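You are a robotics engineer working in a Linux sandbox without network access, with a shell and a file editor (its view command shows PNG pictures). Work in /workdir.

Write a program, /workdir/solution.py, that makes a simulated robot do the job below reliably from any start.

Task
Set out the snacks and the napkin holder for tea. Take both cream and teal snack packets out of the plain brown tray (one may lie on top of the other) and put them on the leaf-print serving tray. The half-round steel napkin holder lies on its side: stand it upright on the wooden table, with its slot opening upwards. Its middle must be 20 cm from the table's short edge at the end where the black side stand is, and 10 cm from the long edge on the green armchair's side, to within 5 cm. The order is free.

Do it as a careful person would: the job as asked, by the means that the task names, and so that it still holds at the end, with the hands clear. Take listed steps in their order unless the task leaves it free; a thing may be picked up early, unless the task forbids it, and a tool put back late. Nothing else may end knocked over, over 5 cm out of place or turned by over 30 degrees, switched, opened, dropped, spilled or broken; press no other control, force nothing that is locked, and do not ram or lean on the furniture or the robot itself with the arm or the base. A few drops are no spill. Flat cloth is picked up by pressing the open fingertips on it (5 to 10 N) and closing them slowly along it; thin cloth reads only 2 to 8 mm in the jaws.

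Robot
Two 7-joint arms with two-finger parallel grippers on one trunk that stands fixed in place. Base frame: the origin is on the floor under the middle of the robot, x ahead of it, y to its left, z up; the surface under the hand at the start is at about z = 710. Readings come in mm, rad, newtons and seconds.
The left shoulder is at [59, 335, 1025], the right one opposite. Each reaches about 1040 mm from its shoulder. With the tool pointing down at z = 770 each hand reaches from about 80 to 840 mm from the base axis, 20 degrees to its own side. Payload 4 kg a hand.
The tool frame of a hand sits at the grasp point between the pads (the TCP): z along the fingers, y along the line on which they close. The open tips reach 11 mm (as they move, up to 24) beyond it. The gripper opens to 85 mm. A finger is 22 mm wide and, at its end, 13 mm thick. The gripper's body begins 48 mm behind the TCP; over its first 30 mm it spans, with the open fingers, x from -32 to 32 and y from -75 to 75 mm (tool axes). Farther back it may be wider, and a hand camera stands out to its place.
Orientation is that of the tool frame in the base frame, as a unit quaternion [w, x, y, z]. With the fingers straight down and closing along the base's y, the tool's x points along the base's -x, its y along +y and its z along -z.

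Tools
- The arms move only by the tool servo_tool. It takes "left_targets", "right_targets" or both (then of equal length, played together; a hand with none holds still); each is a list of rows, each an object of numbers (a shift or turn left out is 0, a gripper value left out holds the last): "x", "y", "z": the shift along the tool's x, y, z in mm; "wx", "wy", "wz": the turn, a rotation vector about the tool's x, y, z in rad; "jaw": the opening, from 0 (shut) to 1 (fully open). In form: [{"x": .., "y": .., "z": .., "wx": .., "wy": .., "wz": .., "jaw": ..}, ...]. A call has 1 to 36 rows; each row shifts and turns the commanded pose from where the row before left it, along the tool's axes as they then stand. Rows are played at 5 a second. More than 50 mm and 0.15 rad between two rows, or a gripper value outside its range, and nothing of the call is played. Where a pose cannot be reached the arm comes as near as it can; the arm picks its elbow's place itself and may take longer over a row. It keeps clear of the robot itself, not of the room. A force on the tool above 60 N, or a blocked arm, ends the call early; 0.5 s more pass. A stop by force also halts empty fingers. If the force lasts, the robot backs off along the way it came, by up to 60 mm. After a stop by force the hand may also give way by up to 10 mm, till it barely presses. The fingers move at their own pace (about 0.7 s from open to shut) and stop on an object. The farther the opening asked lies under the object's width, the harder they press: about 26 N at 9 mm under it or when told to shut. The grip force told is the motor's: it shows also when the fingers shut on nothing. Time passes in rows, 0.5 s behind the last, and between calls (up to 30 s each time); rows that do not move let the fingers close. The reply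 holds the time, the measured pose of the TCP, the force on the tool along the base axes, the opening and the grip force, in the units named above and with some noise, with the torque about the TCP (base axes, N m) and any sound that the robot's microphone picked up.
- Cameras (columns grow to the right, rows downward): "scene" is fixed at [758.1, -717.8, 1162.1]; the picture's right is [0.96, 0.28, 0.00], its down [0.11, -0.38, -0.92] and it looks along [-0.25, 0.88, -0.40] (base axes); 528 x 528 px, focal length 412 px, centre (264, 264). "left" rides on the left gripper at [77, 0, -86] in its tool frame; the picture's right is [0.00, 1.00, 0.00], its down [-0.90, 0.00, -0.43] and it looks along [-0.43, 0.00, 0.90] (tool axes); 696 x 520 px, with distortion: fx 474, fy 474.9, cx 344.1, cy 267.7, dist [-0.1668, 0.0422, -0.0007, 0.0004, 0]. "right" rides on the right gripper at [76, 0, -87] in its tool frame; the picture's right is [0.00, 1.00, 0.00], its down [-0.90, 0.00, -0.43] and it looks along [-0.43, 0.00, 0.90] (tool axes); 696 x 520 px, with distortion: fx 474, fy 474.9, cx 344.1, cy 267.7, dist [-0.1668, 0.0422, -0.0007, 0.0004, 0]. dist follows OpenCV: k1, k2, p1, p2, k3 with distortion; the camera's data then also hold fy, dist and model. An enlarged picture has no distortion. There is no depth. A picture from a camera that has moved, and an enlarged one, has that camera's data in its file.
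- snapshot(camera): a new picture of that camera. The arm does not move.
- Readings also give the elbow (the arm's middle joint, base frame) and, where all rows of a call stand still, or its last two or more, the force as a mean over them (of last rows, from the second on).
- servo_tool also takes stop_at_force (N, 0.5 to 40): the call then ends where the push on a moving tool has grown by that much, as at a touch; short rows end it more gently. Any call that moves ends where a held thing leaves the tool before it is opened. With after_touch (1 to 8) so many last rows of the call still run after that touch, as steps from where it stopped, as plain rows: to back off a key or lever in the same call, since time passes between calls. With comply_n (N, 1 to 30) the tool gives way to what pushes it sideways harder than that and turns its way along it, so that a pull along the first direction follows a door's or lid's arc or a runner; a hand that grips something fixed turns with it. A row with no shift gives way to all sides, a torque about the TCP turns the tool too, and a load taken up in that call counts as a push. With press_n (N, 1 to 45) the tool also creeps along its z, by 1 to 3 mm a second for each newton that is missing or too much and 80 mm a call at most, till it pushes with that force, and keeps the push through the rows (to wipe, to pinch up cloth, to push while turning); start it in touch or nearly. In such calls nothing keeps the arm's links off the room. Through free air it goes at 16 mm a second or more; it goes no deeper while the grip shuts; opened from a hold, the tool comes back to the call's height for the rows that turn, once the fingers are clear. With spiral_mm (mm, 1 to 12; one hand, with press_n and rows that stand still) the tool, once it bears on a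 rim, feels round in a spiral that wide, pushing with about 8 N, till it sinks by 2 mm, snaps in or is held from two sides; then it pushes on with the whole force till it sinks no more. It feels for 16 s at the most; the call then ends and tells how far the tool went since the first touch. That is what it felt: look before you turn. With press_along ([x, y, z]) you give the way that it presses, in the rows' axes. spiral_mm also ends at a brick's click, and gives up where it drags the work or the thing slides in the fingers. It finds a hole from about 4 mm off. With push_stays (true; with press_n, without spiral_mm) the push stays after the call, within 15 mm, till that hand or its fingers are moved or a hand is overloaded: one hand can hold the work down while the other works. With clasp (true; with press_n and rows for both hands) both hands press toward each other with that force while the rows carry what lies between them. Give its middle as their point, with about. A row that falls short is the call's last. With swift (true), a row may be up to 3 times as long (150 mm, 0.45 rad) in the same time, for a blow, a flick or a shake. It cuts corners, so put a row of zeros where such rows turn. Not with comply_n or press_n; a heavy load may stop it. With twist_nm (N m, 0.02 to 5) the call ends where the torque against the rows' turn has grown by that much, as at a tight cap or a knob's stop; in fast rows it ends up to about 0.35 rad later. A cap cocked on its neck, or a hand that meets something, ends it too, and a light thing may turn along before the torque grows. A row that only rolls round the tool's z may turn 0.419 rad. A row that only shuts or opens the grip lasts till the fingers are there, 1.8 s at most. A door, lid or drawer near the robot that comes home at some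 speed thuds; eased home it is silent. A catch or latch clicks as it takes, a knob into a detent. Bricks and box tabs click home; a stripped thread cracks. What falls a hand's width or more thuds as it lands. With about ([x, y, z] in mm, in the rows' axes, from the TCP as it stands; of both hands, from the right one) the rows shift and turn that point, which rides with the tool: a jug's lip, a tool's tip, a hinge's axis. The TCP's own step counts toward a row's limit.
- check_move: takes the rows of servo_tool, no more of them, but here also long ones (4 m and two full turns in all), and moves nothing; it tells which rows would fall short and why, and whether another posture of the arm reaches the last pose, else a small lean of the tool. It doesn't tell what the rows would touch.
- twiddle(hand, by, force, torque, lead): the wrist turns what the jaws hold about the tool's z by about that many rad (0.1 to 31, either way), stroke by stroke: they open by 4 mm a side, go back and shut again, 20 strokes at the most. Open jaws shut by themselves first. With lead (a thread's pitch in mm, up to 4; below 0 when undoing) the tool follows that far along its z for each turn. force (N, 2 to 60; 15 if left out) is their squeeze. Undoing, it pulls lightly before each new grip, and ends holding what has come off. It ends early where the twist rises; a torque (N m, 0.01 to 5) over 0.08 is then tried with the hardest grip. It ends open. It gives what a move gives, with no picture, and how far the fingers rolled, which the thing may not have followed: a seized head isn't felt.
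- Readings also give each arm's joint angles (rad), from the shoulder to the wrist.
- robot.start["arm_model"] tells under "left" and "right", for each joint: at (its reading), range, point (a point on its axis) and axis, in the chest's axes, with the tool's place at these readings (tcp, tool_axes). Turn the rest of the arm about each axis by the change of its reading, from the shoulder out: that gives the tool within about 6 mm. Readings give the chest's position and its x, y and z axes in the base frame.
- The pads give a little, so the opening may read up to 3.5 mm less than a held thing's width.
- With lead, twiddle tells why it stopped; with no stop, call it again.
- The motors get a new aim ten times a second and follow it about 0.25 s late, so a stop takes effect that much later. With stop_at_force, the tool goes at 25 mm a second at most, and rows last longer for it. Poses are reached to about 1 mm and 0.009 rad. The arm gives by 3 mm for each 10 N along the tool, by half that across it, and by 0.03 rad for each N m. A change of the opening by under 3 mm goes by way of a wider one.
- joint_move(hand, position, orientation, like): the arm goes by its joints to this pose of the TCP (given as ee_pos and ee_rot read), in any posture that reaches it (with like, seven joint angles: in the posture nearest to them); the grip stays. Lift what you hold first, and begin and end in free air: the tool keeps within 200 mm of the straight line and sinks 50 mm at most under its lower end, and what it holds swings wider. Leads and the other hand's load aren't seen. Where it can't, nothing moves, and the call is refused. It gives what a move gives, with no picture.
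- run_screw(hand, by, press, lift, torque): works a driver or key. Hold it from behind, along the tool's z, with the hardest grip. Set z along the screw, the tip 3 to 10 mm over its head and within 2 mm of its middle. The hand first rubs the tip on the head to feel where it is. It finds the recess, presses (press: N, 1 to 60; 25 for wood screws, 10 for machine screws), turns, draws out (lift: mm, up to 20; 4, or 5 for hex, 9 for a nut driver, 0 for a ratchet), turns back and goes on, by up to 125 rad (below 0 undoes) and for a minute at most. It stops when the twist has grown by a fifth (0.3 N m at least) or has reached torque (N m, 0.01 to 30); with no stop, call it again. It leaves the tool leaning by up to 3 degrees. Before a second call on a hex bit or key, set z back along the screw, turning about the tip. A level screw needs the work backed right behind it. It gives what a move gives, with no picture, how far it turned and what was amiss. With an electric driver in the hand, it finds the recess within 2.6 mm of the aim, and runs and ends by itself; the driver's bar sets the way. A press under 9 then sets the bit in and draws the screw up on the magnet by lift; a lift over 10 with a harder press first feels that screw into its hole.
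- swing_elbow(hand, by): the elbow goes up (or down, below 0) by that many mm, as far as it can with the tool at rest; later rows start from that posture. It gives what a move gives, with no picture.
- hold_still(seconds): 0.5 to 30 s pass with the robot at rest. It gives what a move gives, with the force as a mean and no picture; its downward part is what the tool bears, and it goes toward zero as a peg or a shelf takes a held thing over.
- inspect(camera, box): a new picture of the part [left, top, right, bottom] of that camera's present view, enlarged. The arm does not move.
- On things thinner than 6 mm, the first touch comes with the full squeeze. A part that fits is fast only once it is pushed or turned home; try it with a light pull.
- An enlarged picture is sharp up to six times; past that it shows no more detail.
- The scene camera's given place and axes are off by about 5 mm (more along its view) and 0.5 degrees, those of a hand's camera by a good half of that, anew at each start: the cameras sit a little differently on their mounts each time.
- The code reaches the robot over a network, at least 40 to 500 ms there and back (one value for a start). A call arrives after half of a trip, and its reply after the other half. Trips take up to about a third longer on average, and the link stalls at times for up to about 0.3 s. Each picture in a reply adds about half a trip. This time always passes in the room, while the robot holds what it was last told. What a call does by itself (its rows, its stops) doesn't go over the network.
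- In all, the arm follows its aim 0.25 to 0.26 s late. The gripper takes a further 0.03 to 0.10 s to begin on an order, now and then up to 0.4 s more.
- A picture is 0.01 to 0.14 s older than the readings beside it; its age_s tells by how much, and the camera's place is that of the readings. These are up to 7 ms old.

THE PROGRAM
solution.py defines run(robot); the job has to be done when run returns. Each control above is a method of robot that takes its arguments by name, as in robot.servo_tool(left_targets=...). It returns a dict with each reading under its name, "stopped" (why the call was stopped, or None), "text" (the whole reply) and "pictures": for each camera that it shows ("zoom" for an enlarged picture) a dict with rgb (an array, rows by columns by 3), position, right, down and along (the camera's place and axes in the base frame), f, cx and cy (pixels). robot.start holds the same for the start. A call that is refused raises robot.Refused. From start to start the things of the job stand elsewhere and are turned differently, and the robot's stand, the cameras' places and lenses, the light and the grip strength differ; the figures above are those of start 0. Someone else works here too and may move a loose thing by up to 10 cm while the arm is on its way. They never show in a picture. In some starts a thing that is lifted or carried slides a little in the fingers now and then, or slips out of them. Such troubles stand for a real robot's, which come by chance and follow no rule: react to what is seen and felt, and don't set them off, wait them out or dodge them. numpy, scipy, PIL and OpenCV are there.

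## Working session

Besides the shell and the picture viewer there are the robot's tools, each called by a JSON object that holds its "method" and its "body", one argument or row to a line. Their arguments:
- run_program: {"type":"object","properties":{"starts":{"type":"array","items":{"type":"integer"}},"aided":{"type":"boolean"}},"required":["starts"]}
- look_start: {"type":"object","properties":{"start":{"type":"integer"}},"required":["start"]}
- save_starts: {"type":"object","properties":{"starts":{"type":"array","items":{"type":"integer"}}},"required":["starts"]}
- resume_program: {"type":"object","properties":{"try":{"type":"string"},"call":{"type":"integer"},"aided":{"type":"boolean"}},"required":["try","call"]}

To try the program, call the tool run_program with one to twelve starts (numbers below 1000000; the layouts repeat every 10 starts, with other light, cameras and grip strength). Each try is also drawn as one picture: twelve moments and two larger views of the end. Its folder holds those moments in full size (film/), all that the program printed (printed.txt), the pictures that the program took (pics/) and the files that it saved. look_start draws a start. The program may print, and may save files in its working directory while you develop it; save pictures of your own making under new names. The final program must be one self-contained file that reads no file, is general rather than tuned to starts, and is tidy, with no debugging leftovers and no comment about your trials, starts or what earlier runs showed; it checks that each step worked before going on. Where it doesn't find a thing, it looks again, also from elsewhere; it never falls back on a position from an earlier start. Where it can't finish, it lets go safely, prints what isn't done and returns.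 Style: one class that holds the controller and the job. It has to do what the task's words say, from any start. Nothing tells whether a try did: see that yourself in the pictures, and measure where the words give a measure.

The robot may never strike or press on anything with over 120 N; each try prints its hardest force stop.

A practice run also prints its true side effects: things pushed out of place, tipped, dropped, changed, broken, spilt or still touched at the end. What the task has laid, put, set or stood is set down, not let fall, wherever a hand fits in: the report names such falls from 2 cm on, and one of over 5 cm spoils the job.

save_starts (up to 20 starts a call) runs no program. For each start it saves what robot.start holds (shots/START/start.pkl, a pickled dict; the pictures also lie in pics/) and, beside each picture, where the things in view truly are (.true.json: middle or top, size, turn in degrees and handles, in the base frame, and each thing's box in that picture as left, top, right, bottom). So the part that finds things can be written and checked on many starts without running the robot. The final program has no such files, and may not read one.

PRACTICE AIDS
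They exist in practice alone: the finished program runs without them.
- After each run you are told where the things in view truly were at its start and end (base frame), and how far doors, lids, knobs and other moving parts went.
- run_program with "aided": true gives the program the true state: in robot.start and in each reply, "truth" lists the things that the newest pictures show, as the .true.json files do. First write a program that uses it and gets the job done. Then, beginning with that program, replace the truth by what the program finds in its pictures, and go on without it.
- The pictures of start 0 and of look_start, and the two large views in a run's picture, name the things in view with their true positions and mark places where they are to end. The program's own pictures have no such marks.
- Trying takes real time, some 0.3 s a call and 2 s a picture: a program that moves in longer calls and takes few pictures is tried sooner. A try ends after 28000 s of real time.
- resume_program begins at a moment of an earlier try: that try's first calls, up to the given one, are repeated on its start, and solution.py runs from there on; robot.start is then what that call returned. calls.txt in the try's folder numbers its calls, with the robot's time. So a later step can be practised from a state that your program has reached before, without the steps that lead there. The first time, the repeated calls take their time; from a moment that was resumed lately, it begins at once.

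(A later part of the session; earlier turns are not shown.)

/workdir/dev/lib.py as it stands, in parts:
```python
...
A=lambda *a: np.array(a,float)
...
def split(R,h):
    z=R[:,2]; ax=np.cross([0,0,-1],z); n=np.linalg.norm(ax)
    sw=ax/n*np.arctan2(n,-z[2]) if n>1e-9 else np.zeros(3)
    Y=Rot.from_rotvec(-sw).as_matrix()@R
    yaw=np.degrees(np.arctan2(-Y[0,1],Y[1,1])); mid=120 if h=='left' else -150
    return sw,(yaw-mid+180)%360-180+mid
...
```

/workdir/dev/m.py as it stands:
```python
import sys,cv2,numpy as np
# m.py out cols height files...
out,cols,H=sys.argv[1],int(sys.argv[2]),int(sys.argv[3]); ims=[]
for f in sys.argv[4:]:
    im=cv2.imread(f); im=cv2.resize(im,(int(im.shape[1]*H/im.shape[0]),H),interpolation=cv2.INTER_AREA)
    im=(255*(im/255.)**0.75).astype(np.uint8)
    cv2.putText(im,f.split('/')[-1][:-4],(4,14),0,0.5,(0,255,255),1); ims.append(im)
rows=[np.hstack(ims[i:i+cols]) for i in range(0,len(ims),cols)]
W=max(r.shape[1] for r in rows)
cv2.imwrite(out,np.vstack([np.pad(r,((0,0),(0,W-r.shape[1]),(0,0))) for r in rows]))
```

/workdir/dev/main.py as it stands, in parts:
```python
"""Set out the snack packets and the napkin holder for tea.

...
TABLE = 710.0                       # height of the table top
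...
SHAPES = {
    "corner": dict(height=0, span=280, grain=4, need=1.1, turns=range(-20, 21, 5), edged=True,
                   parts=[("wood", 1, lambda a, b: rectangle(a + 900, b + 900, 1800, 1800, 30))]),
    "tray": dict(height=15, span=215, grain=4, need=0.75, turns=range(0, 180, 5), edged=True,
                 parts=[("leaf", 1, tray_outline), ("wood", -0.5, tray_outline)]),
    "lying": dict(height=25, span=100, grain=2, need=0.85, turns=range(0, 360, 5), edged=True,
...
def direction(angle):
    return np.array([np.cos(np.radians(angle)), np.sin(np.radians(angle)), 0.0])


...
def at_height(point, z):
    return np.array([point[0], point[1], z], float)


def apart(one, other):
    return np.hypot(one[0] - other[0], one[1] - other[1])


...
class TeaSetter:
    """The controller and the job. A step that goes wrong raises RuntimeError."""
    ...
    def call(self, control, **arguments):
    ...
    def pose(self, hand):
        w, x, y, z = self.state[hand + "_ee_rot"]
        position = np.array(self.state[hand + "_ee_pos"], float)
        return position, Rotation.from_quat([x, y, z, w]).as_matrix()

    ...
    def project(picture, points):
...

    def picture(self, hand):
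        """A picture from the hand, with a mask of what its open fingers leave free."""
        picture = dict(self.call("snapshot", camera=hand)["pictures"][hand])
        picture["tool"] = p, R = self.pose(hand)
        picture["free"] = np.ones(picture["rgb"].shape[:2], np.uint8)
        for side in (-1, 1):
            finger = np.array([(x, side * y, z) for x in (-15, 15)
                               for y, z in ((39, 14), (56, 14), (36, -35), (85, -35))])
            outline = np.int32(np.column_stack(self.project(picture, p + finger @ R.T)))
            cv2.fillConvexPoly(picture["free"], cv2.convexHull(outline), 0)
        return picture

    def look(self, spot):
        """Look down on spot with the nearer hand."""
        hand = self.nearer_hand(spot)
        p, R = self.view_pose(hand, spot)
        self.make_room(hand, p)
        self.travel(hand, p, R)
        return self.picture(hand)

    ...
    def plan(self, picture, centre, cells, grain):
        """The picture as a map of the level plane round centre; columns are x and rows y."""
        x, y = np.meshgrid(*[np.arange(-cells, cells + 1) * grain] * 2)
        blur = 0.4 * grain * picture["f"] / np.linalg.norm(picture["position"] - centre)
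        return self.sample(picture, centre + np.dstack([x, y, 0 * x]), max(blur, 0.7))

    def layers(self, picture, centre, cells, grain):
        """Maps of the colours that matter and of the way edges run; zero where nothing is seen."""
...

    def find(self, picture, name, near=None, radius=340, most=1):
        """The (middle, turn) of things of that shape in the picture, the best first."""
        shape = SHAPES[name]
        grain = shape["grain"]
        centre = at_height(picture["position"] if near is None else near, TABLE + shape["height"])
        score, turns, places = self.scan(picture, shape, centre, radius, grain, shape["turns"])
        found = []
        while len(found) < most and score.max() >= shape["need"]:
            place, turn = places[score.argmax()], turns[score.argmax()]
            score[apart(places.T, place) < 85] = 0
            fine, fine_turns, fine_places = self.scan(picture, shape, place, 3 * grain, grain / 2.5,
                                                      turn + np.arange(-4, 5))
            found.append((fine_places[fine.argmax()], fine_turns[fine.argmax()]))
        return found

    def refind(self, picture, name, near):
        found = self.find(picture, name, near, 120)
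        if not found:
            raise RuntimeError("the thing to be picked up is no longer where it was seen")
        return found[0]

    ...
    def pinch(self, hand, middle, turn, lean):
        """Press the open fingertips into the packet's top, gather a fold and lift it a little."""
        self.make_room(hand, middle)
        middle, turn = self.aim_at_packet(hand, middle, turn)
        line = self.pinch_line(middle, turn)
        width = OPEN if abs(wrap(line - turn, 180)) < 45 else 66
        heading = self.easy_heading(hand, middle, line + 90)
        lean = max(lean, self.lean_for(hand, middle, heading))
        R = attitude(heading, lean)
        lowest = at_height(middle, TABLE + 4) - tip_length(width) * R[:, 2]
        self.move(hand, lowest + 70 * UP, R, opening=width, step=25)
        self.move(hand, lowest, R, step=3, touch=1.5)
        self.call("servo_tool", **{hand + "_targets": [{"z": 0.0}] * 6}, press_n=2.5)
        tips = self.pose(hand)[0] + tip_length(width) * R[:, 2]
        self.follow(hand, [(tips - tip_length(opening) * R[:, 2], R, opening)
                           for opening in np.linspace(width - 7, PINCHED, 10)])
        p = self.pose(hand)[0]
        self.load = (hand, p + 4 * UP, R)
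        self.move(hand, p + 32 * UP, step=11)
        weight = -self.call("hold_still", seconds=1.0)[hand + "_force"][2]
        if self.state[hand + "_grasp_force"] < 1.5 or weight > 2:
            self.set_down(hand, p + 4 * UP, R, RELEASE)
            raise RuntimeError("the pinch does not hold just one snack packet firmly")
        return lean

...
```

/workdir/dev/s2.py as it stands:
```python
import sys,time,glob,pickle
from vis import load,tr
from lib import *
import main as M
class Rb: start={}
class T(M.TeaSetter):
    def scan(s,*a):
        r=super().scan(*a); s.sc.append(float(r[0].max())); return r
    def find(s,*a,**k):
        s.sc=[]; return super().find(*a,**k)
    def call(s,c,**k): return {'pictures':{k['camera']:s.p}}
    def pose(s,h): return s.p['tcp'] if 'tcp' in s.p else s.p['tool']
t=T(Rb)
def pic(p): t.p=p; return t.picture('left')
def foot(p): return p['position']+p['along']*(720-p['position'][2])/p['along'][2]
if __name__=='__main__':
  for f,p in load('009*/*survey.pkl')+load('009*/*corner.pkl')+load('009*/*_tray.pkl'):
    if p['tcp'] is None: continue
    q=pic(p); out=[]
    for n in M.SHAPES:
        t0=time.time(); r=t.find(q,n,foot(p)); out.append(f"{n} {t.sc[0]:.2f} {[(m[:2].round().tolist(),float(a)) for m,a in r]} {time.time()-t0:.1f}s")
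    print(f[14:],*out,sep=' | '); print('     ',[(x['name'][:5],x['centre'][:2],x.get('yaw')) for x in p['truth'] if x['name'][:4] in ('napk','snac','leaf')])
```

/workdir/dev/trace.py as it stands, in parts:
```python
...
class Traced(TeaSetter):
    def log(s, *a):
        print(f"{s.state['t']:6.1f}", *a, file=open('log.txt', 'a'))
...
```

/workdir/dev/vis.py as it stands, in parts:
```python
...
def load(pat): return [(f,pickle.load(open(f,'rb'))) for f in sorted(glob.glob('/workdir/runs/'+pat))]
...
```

```bash
cd /workdir/runs; grep -m1 "text" 016_start60/log.txt; grep -h -B5 -A1 "LET GO" 016_start65/log.txt 016_start66/log.txt | grep -v text| cut -c1-170; echo;  grep -v text 016_start68/log.txt | grep -m2 -B14 "LET GO" | cut -c1-150 | tail -24
```

```text
 122.4    text t: 122.4 ; left_ee_pos: [657.8, 173.7, 791.4] ; left_ee_rot: [-0.003, -0.702, 0.713, 0.004] ; left_force: [-0.7, 0.2, -0.5] ; left_mean force: [0.04, -0.04, -0.51] ; left_moment: [-0.01, 0.01, 0.0] ; left_opening: 5.3 ; left_grasp_force: 10.5 ; left_joint angles: [0.253, 0.981, -0.003, 1.117, 0.003, 1.054, 1.332] ; left_elbow: [400.1, 247.5, 1254.3] ; right_ee_pos: [520.1, -579.9, 1030.0] ; right_ee_rot: [-0.154, 0.746, -0.621, -0.186] ; right_force: [-0.3, 0.5, 0.3] ; right_mean force: [-0.29, -0.03, -0.03] ; right_moment: [0.01, 0.02, 0.0] ; right_opening: 85.1 ; right_grasp_force: 0.2 ; right_joint angles: [-0.761, 0.846, -0.239, 0.747, -0.182, 1.901, -0.848] ; right_elbow: [281.1, -550.9, 1304.8] ; chest position: [0.0, -0.0, 1024.7] ; chest axes: [[1.0, 0.0, 0.0], [0.0, 1.0, 0.0], [0.0, 0.0, 1.0]] ['stopped', 'text', 't', 'left_ee_pos', 'left_ee_rot', 'left_force', 'left_mean force', 'left_moment', 'left_opening', 'left_grasp_force', 'left_joint angles', 'left_elbow', 'right_ee_pos', 'right_ee_rot',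 'right_force', 'right_mean force', 'right_moment', 'right_opening', 'right_grasp_force', 'right_joint angles', 'right_elbow', 'chest position', 'chest axes', 'pictures']
 155.1 l move<pinch<serve [609. 177. 795.] F [-0.6, -0.3, 0.7] M0.03 o 85.5 g 0.1 el [ 378.  306. 1297.] 
 160.2 l move<pinch<serve [611. 177. 734.] F [-0.4, 0.2, 0.7] M0.06 o 85.5 g 0.3 el [ 403.  300. 1263.] 23 (left hand): the force on the tool changed by as muc
 162.0 l pinch<serve<packet_step<persist [611. 177. 732.] F [0.9, -0.5, 1.7] M0.03 o 85.5 g 0.2 el [ 405.  300. 1266.] 
 165.2 l pinch<serve<packet_step [610. 180. 746.] F [-1.3, 0.3, 3.5] M0.03 o 7.7 g 10.2 el [ 400.  300. 1273.] 
 166.8 l move<pinch<serve [610. 179. 777.] F [0.5, -0.8, 0.2] M0.05 o 6.2 g 0.1 el [ 382.  301. 1291.] 4 (left hand): the held thing left the tool; the comman
 166.8 LET GO
 168.0 l grip<let_go<let_go [610. 179. 777.] F [-0.4, -1.3, -0.2] M0.03 o 36.3 g 0.0 el [ 386.  302. 1290.] 
--
 119.3 l pinch<serve<packet_step [656. 234. 762.] F [-0.1, 0.0, 1.4] M0.01 o 7.5 g 11.6 el [ 416.  381. 1246.] 
 121.4 l move<pinch<serve [655. 234. 792.] F [0.1, -0.5, 0.1] M0.02 o 4.6 g 29.5 el [ 401.  383. 1263.] 
 123.2 l still [-0.3, -0.5, 0.4] [655. 234. 792.] F [-0.3, -0.5, 0.4] M0.03 o 6.8 g 0.2 el [ 401.  383. 1263.] 
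 124.2 l move<set_down<pinch [655. 234. 792.] F [-0.2, -0.4, 0.1] M0.02 o 6.8 g 0.5 el [ 401.  383. 1263.] 1 (left hand): the held thing left the tool; the comman
 124.2 LET GO
 125.5 l grip<let_go<let_go [655. 234. 792.] F [-0.2, -0.3, 0.1] M0.05 o 36.8 g 0.1 el [ 401.  383. 1263.] 

 186.6 l move<set_down<serve [392. -80. 746.] F [1.0, 0.0, 1.4] M0.02 o 7.2 g 4.0 el [ 261.   77. 1295.] 
 188.5 l grip<set_down<serve [392. -80. 746.] F [-0.5, 0.0, 0.5] M0.03 o 60.0 g 0.0 el [ 263.   78. 1292.] 
 190.2 l move<back_off<set_down [393. -80. 814.] F [0.4, 0.1, 0.0] M0.03 o 60.0 g 0.2 el [ 244.  106. 1330.] 
 191.4 l move<travel<park [394. -79. 883.] F [0.7, -0.9, 0.1] M0.02 o 60.0 g 0.1 el [ 226.  133. 1355.] 
 194.4 l travel<park<make_room<look [ 588.  256. 1089.] F [0.4, 0.2, -0.4] M0.01 o 60.0 g 0.1 el [ 151.  322. 1438.] 
 195.7 l grip<travel<park [ 588.  255. 1089.] F [-0.2, 0.5, -0.7] M0.03 o 85.1 g 0.1 el [ 155.  321. 1436.] 
 200.0 r travel<look<search_tray<packet_step [ 363. -172. 1089.] F [0.0, -0.6, -1.0] M0.02 o 85.0 g 0.0 el [ -29. -374. 1436.] 
 200.0    find 19 tray [1.06, 1.22] [([392.0, -158.0, 725.0], 89.0)]
 200.0    find 19 packet [0.79, 0.8] [([379.0, -211.0, 735.0], 354.0)]
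 200.0    find 20 packet [0.45] []
 204.7 r travel<look<find_packet<packet_step [ 532.  -37. 1089.] F [-0.2, 0.2, -0.4] M0.01 o 85.0 g 0.1 el [ 162. -274. 1427.] 
 204.7    find 21 packet [0.61, 0.62] [([398.0, -69.0, 735.0], 326.0)]
 208.0 r travel<aim_at_packet<pinch<serve [ 368. -114.  918.] F [0.3, 0.2, -0.8] M0.01 o 85.0 g 0.1 el [ 139. -306. 1440.] 
 208.0    find 22 packet [0.59] []
 208.0 LET GO
 210.9 r travel<look<search_tray<packet_step [ 363. -173. 1090.] F [-0.1, -0.2, 0.5] M0.03 o 85.0 g 0.1 el [ -28. -378. 1435.] 
 210.9    find 23 tray [1.06, 1.21] [([392.0, -158.0, 725.0], 89.0)]
 210.9    find 23 packet [0.73, 0.77] [([379.0, -211.0, 735.0], 354.0)]
 210.9    find 24 packet [0.48] []
 215.4 r travel<look<find_packet<packet_step [ 532.  -37. 1089.] F [0.0, -0.4, -0.4] M0.01 o 85.0 g 0.0 el [ 164. -276. 1428.] 
 215.4    find 25 packet [0.62, 0.62] [([399.0, -69.0, 735.0], 327.0)]
 218.8 r travel<aim_at_packet<pinch<serve [ 369. -115.  918.] F [-0.1, 0.6, 0.1] M0.02 o 85.0 g 0.1 el [ 140. -307. 1437.] 
 218.8    find 26 packet [0.57] []
 218.8 LET GO
```

```bash
cd /workdir/dev; python m.py v.png 3 390 ../runs/016_start68/x{19,21,22}.png ../runs/016_start6{3,6,2}/$(echo x19.png); python - <<'E'
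import pickle,numpy as np
p=pickle.load(open('/workdir/runs/016_start68/x19.pkl','rb'))
print(p['rgb'].reshape(-1,3).mean(0))
E
grep -h "find.*packet" ../runs/016_start*/log.txt | awk '{print $5,$6,$7}' | tr -d '[],' | sort | awk '{printf "%s/%s ",$1,$3} END{print ""}' | sed 's/\/([0-9.]*//g' | fold -w 200
```

```text
[87.58379476 74.55345104 53.86824713]
0.28/ 0.3/ 0.32/ 0.32/ 0.32/ 0.33/ 0.33/ 0.36/ 0.38/ 0.39/ 0.4/ 0.43/ 0.43/ 0.43/ 0.44/ 0.45/ 0.45/ 0.45/ 0.46/ 0.48/ 0.48/ 0.49/ 0.5/ 0.56/ 0.56/ 0.57/ 0.57/ 0.57/ 0.57/ 0.58/ 0.58/ 0.59/ 0.6/ 0.61 0
.61 0.61/0.6 0.62 0.62 0.63 0.63 0.63/0.61 0.63 0.63/0.61 0.71 0.72 0.73 0.74 0.74 0.75 0.75 0.76 0.77 0.77 0.78 0.79 0.8 0.82 0.84 0.84 0.86/0.75 0.86/0.88 0.87 0.88 0.88 0.9 0.93/0.86 0.94 0.94 0.96
/0.94 1.0/0.95 1.01/0.86 1.02/0.88 1.03 1.05/0.78 1.07/0.88 1.07 1.11/0.88 1.12 1.12 1.13 1.13/0.79 1.14 1.16 1.18 1.21 1.21 1.22 1.23 1.23 1.23 1.23 1.25 1.26 1.26 1.26 1.26 1.26 1.27 1.28 1.28 1.28 
1.28 1.29 1.29 1.29 1.29 1.29 1.29 1.29 1.29 1.31 1.31 1.31 1.31 1.31 1.32 1.32 1.32 1.32/0.7 1.33 1.33 1.34 1.35 1.35 1.35 1.35 1.36 1.36 1.36 1.37 1.37 1.37 1.38 1.38 1.38 1.38 1.38 1.39 1.39 1.4 1.
4 1.41 1.41 1.41 1.42 1.42 1.42 1.43 1.43 1.43 1.43 1.44 1.44 1.45 1.45 532./1089. 532./1089. 532./1089. 532./1089. 533./1089. 533./1089. 533./1089. 533./1089. 533./1089. 533./1089. 588./1089. 588./10
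89. 
```

View /workdir/dev/v.png

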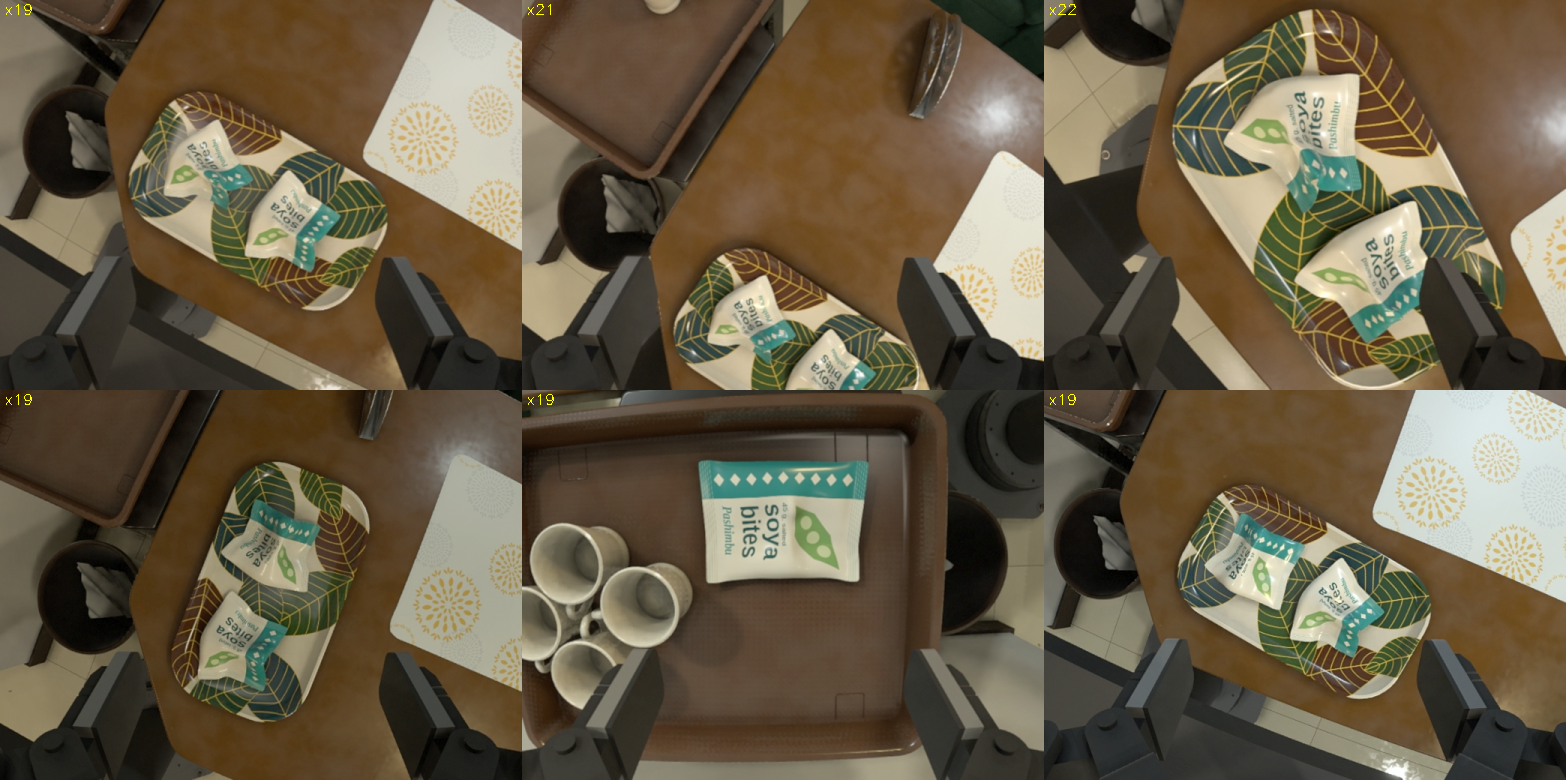

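```bash
cd /workdir/dev; cat > s4.py <<'E'
from s2 import *
import cv2,re
ims=[]
for d in sorted(glob.glob('/workdir/runs/016_start*')):
    n=int(re.findall(r'find (\d+) packet',open(d+'/log.txt').read())[-1]) if '68' not in d else 19
    p=pickle.load(open(f'{d}/x{n:02d}.pkl','rb')); q=pic(p)
    m=eval(re.findall(r'tray .*(\[\(.*)',open(d+'/log.txt').read())[-1])[0][0]
    c=A(m[0],m[1],735); im,seen=t.plan(q,c,80,2.5); L=t.layers(q,c,80,2.5)
    mk=np.dstack([L['teal']>0,L['cream']>0,L['leaf']>0])*np.array([255,160,120])
    ims.append(np.hstack([(255*(im[...,::-1]/255)**.7),mk]))
cv2.imwrite('v.png',cv2.resize(np.uint8(np.vstack([np.hstack(ims[i:i+3]) for i in range(0,12,3)])),None,fx=1.6,fy=1.6))
E
python s4.py
```

```text
(no output)
```

View /workdir/dev/v.png

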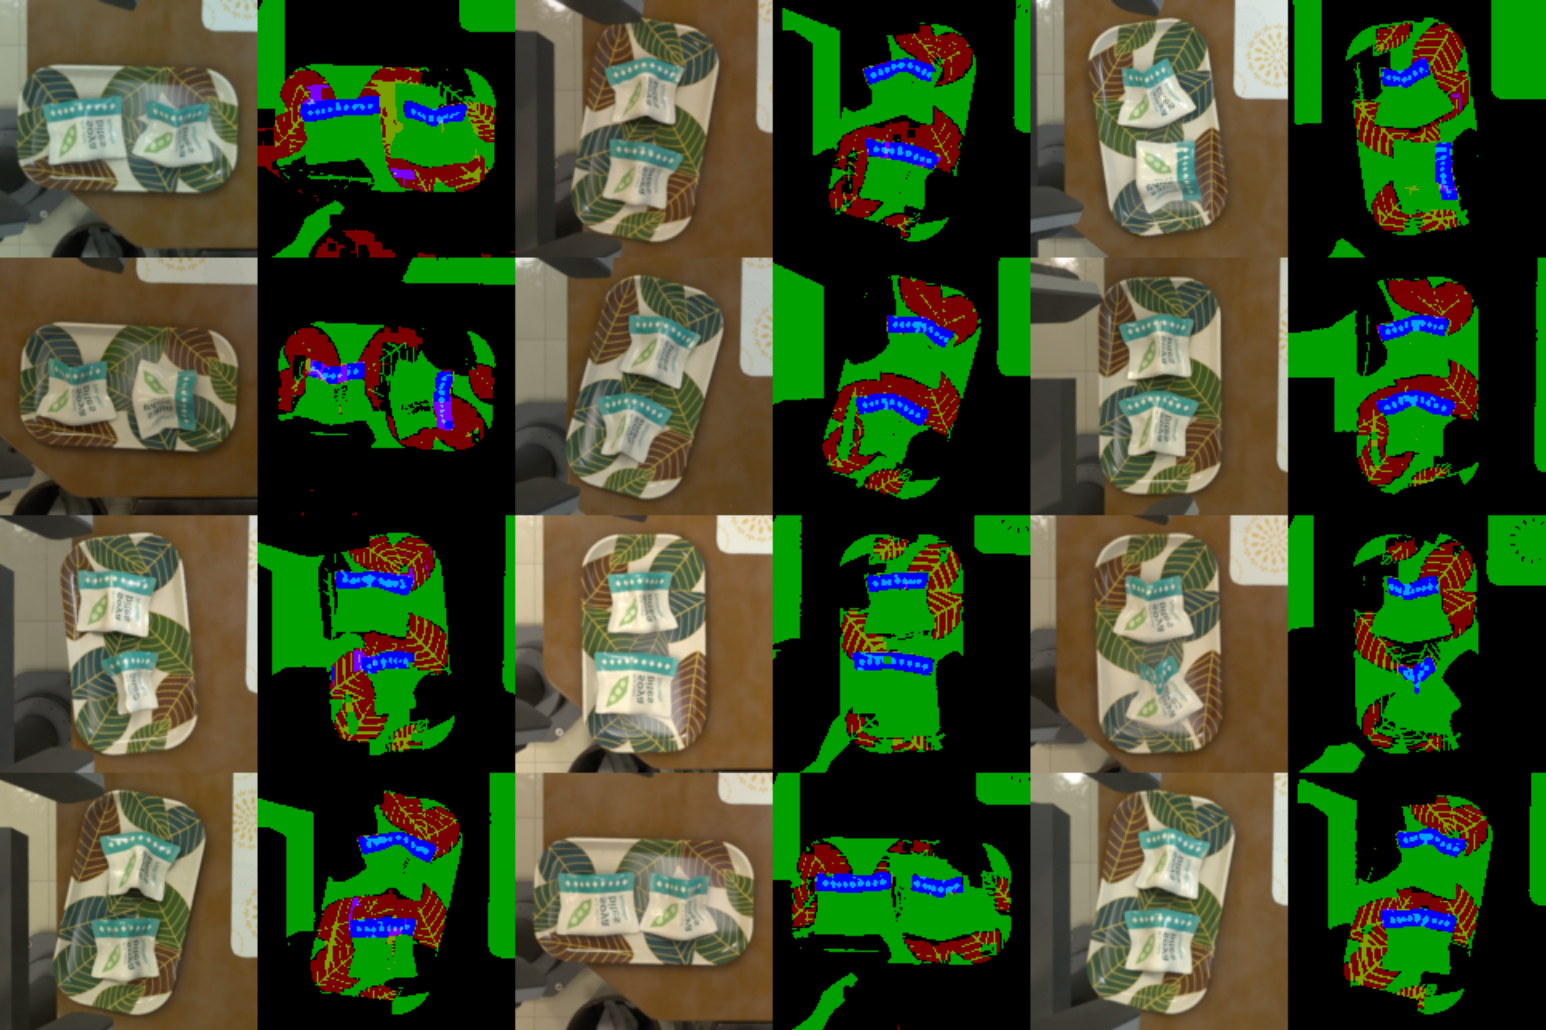

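```bash
cd /workdir/dev; cat > ds.py <<'E'
from s2 import *
import re,os
def dataset():
    D=[]
    for f,p in load('01[0-4]*/*near*.pkl')+load('01[24]*/*slip.pkl'):
        if p.get('tcp') is None or not p.get('truth') or (p.get('op') or 85)<80: continue
        D.append((f,[x['centre'] for x in p['truth'] if x['name']=='snack packet']))
    for d in sorted(glob.glob('/workdir/runs/01[35]_start*')):
        T=None; seen=set()
        for l in open(d+'/log.txt'):
            if ' truth ' in l:
                T=[(x[1] if isinstance(x[1],list) else x[1:4]) for x in eval(l.split('truth')[1]) if x[0][:4]=='snac']
            m=re.search(r'find (\d+) packet',l)
            if m and m[1] not in seen and int(m[1])<50:
                seen.add(m[1]); D.append((f'{d}/x{int(m[1]):02d}.pkl',T))
    for d in sorted(glob.glob('/workdir/runs/016_start*')):
        n=int(re.findall(r'find (\d+) packet',open(d+'/log.txt').read())[-1]) if '68' not in d else 19
        D.append((f'{d}/x{n:02d}.pkl',END[int(d[-2:])]))
    D+=[(f'/workdir/runs/016_start68/x{n}.pkl',END[68]) for n in (21,22)]
    return D
END={60:[(511,-139),(368,-145)],61:[(326,-372),(318,-242)],62:[(370,-261),(395,-130)],63:[(602,-114),(460,-125)],64:[(421,-347),(375,-225)],65:[(313,-512),(311,-390)],66:[(342,-402),(370,-276)],67:[(433,-224),(422,-95)],68:[(381,-215),(394,-81)],69:[(357,-406),(336,-274)],70:[(492,-139),(362,-142)],71:[(341,-374),(326,-250)]}
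R=M.rectangle
VARS={'old':M.SHAPES['packet']['parts'],
 'mix':[("teal",.4,lambda a,b:R(a,b+33,128,26)),("teal",.6,lambda a,b:R(a,b+33,50,26)),("cream",.6,lambda a,b:R(a,b-15,128,70))],
 'mix2':[("teal",.4,lambda a,b:R(a,b+33,128,26)),("teal",.6,lambda a,b:R(a,b+33,50,26)),("cream",.4,lambda a,b:R(a,b-15,128,70)),("cream",.3,lambda a,b:R(a,b-15,85,64))],
}
if __name__=='__main__':
  D=dataset(); print(len(D)); M.SHAPES['packet']['need']=0.3
  for v in sys.argv[1:]:
    M.SHAPES['packet']['parts']=VARS[v]; pos=[];neg=[]
    for f,T in D:
        p=pickle.load(open(f,'rb')); q=pic(p)
        if q['along'][2]>-0.85: continue
        r=t.find(q,'packet',foot(p),260,most=3)
        sh=M.SHAPES['packet']; sc,_,pl=M.TeaSetter.scan(t,q,sh,M.at_height(foot(p),735),260,2.5,sh['turns'])
        def vis(c):
            u,w=t.project(q,np.array([[c[0]+dx,c[1]+dy,730.] for dx in(-45,45) for dy in(-45,45)])); 
            return all(0<=a<696 and 0<=b<520 and q['free'][int(b),int(a)] for a,b in zip(u,w)) and M.apart(c,foot(p))<250
        score=lambda m: sc[M.apart(pl.T,m)<12].max() if (M.apart(pl.T,m)<12).any() else 0
        for m,a in r:
            if not any(M.apart(m,c)<70 for c in T): neg.append((round(score(m),2),f[14:],m[:2].round().tolist()))
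        T2=[c for c in T if (len(c)<3 or c[2]<765) and not any(o is not c and M.apart(o,c)<60 and o[2]>c[2] for o in T)]
        for c in T2:
            if vis(c):
                h=[m for m,a in r if M.apart(m,c)<70]; pos.append((round(score(h[0]),2) if h else 0,round(M.apart(h[0],c)) if h else 99,f[14:]))
    pos.sort(); neg.sort(reverse=True); e=np.array([x[1] for x in pos])
    print(v,len(pos),'err pct',np.percentile(e,[50,90,98,100]),'\n low',[(float(a),b,c[4:-4]) for a,b,c in pos[:10]],'\n neg',[(float(a),b[4:-4],c) for a,b,c in neg[:6]],flush=True)
E
(python ds.py old mix > /tmp/o1 &) ; python ds.py mix2; sleep 150; cat /tmp/o1
```

```text
367
mix2 335 err pct [ 7.  24.  41.6 99. ] 
 low [(0.0, 99, 'start38/x06_p_near'), (0.0, 99, 'start39/x06_p_near'), (0.0, 99, 'start63/x19'), (0.59, 35, 'start27/x08_near'), (0.64, 26, 'start29/x08_near'), (0.65, 37, 'start29/x08_near'), (0.72, 9, 'start26/x08_near'), (0.74, 2, 'start5/x31'), (0.74, 4, 'start5/x39'), (0.74, 38, 'start35/x08_near')] 
 neg [(0.92, 'start70/x19', [398.0, -209.0]), (0.92, 'start63/x19', [479.0, -193.0]), (0.9, 'start3/x46', [506.0, -207.0]), (0.9, 'start3/x38', [506.0, -207.0]), (0.9, 'start3/x30', [506.0, -207.0]), (0.89, 'start67/x19', [474.0, -156.0])]
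Still running in the background as job /tmp/bash_jobs.1000/64b8dc931d62 (pid 4620).
```

```bash
sleep 100; cat /tmp/o1
```

```text
367
old 335 err pct [ 6. 12. 31. 99.] 
 low [(0.0, 99, 'start39/x06_p_near'), (0.39, 27, 'start38/x06_p_near'), (0.55, 17, 'start68/x19'), (0.59, 3, 'start68/x22'), (0.61, 12, 'start5/x27'), (0.62, 10, 'start68/x21'), (0.62, 13, 'start5/x39'), (0.63, 12, 'start5/x35'), (0.63, 14, 'start5/x31'), (0.64, 7, 'start29/x08_near')] 
 neg [(0.79, 'start3/x09', [660.0, 102.0]), (0.73, 'start70/x19', [406.0, -209.0]), (0.72, 'start3/x22', [438.0, -212.0]), (0.69, 'start27/x09', [481.0, -282.0]), (0.69, 'start25/x02_p_near2', [565.0, 110.0]), (0.68, 'start3/x38', [438.0, -211.0])]
```

```bash
cd /workdir/dev; python - <<'E'
s=open('main.py').read()
a=s.index('    def find(self, picture'); b=s.index('    def refind')
new='''    def find(self, picture, name, near=None, radius=340, most=1):
        """The (middle, turn) of things of that shape in the picture, the best first."""
        shape, picture, found = SHAPES[name], dict(picture, free=picture["free"].copy()), []
        grain = shape["grain"]
        centre = at_height(picture["position"] if near is None else near, TABLE + shape["height"])
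        while len(found) < most:
            score, turns, places = self.scan(picture, shape, centre, radius, grain, shape["turns"])
            for other, _ in found:
                score[apart(places.T, other) < 60] = 0
            if score.max() < shape["need"]:
                break
            score, turns, places = self.scan(picture, shape, places[score.argmax()], 3 * grain,
                                             grain / 2.5, turns[score.argmax()] + np.arange(-4, 5))
            found.append((places[score.argmax()], turns[score.argmax()]))
            ring = np.array([68 * direction(angle) for angle in range(0, 360, 20)])
            self.blank(picture, found[-1][0] + ring)
        return found

'''
s=s[:a]+new+s[b:]
a=s.index('    def picture(self, hand):'); b=s.index('    def look(self')
new='''    def blank(self, picture, points):
        """Leave out the part of the picture that these points enclose."""
        outline = np.int32(np.column_stack(self.project(picture, points)))
        cv2.fillConvexPoly(picture["free"], cv2.convexHull(outline), 0)

    def picture(self, hand):
        """A picture from the hand, with a mask of what its open fingers leave free."""
        picture = dict(self.call("snapshot", camera=hand)["pictures"][hand])
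        picture["tool"] = p, R = self.pose(hand)
        picture["free"] = np.ones(picture["rgb"].shape[:2], np.uint8)
        for side in (-1, 1):
            finger = np.array([(x, side * y, z) for x in (-15, 15)
                               for y, z in ((39, 14), (56, 14), (36, -35), (85, -35))])
            self.blank(picture, p + finger @ R.T)
        return picture

'''
s=s[:a]+new+s[b:]
s=s.replace('''[hand + "_force"][2]''','''[hand + "_mean force"][2]''')
open('main.py','w').write(s)
d=open('ds.py').read()
d=d.replace("""        sh=M.SHAPES['packet']; sc,_,pl=M.TeaSetter.scan(t,q,sh,M.at_height(foot(p),735),260,2.5,sh['turns'])\n""","")
d=d.replace("score=lambda m: sc[M.apart(pl.T,m)<12].max() if (M.apart(pl.T,m)<12).any() else 0","score=lambda m: [t.sc[2*i] for i,x in enumerate(r) if x[0] is m][0]")
d=d.replace("M.apart(m,c)<70 for c in T): neg","M.apart(m,c)<55 for c in T): neg").replace("if M.apart(m,c)<70]; pos","if M.apart(m,c)<55]; pos")
d=d.replace("VARS={","""VARS={'c35':[("teal",1,lambda a,b:R(a,b+33,128,26)),("cream",.35,lambda a,b:R(a,b-15,128,70))],
 'mix3':[("teal",.8,lambda a,b:R(a,b+33,128,26)),("teal",.25,lambda a,b:R(a,b+33,56,26)),("cream",.4,lambda a,b:R(a,b-15,128,70))],
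 """).replace("['need']=0.3","['need']=0.27").replace("neg[:6]","neg[:10]")
open('ds.py','w').write(d)
E
export OMP_NUM_THREADS=1 OPENBLAS_NUM_THREADS=1; python ds.py c35 > /tmp/o1 & python ds.py mix3 > /tmp/o2; wait; cat /tmp/o1 /tmp/o2
```

```text
367
c35 335 err pct [ 5. 12. 30. 44.] 
 low [(0.3, 10, 'start39/x06_p_near'), (0.32, 8, 'start38/x06_p_near'), (0.44, 17, 'start68/x19'), (0.46, 14, 'start5/x27'), (0.48, 3, 'start68/x22'), (0.48, 13, 'start5/x35'), (0.48, 13, 'start5/x39'), (0.49, 15, 'start5/x31'), (0.5, 7, 'start29/x08_near'), (0.51, 7, 'start68/x21')] 
 neg [(0.79, 'start3/x09', [660.0, 102.0]), (0.61, 'start32/x04_p_near1', [629.0, 100.0]), (0.5, 'start3/x03', [661.0, 103.0]), (0.49, 'start32/x04_p_near1', [493.0, 144.0]), (0.42, 'start5/x03', [333.0, -399.0]), (0.42, 'start16/x03', [391.0, -284.0]), (0.41, 'start5/x15', [564.0, 112.0]), (0.4, 'start25/x09', [340.0, -408.0]), (0.4, 'start12/x09', [232.0, 22.0]), (0.39, 'start3/x03', [595.0, -353.0])]
367
mix3 335 err pct [ 5.  15.6 31.3 99. ] 
 low [(0.0, 99, 'start39/x06_p_near'), (0.33, 7, 'start38/x06_p_near'), (0.44, 39, 'start57/x05_p_near'), (0.52, 6, 'start68/x19'), (0.52, 9, 'start32/x08_near'), (0.52, 12, 'start29/x08_near'), (0.53, 1, 'start5/x31'), (0.54, 1, 'start5/x27'), (0.54, 1, 'start5/x39'), (0.54, 16, 'start29/x08_near')] 
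 neg [(0.76, 'start3/x09', [659.0, 102.0]), (0.65, 'start57/x05_p_near', [589.0, 123.0]), (0.61, 'start32/x04_p_near1', [629.0, 100.0]), (0.53, 'start16/x03', [377.0, -268.0]), (0.51, 'start5/x03', [321.0, -385.0]), (0.49, 'start25/x09', [320.0, -385.0]), (0.48, 'start3/x03', [662.0, 103.0]), (0.48, 'start25/x03', [320.0, -387.0]), (0.47, 'start14/x07', [382.0, -223.0]), (0.47, 'start11/x13', [308.0, -240.0])]
```

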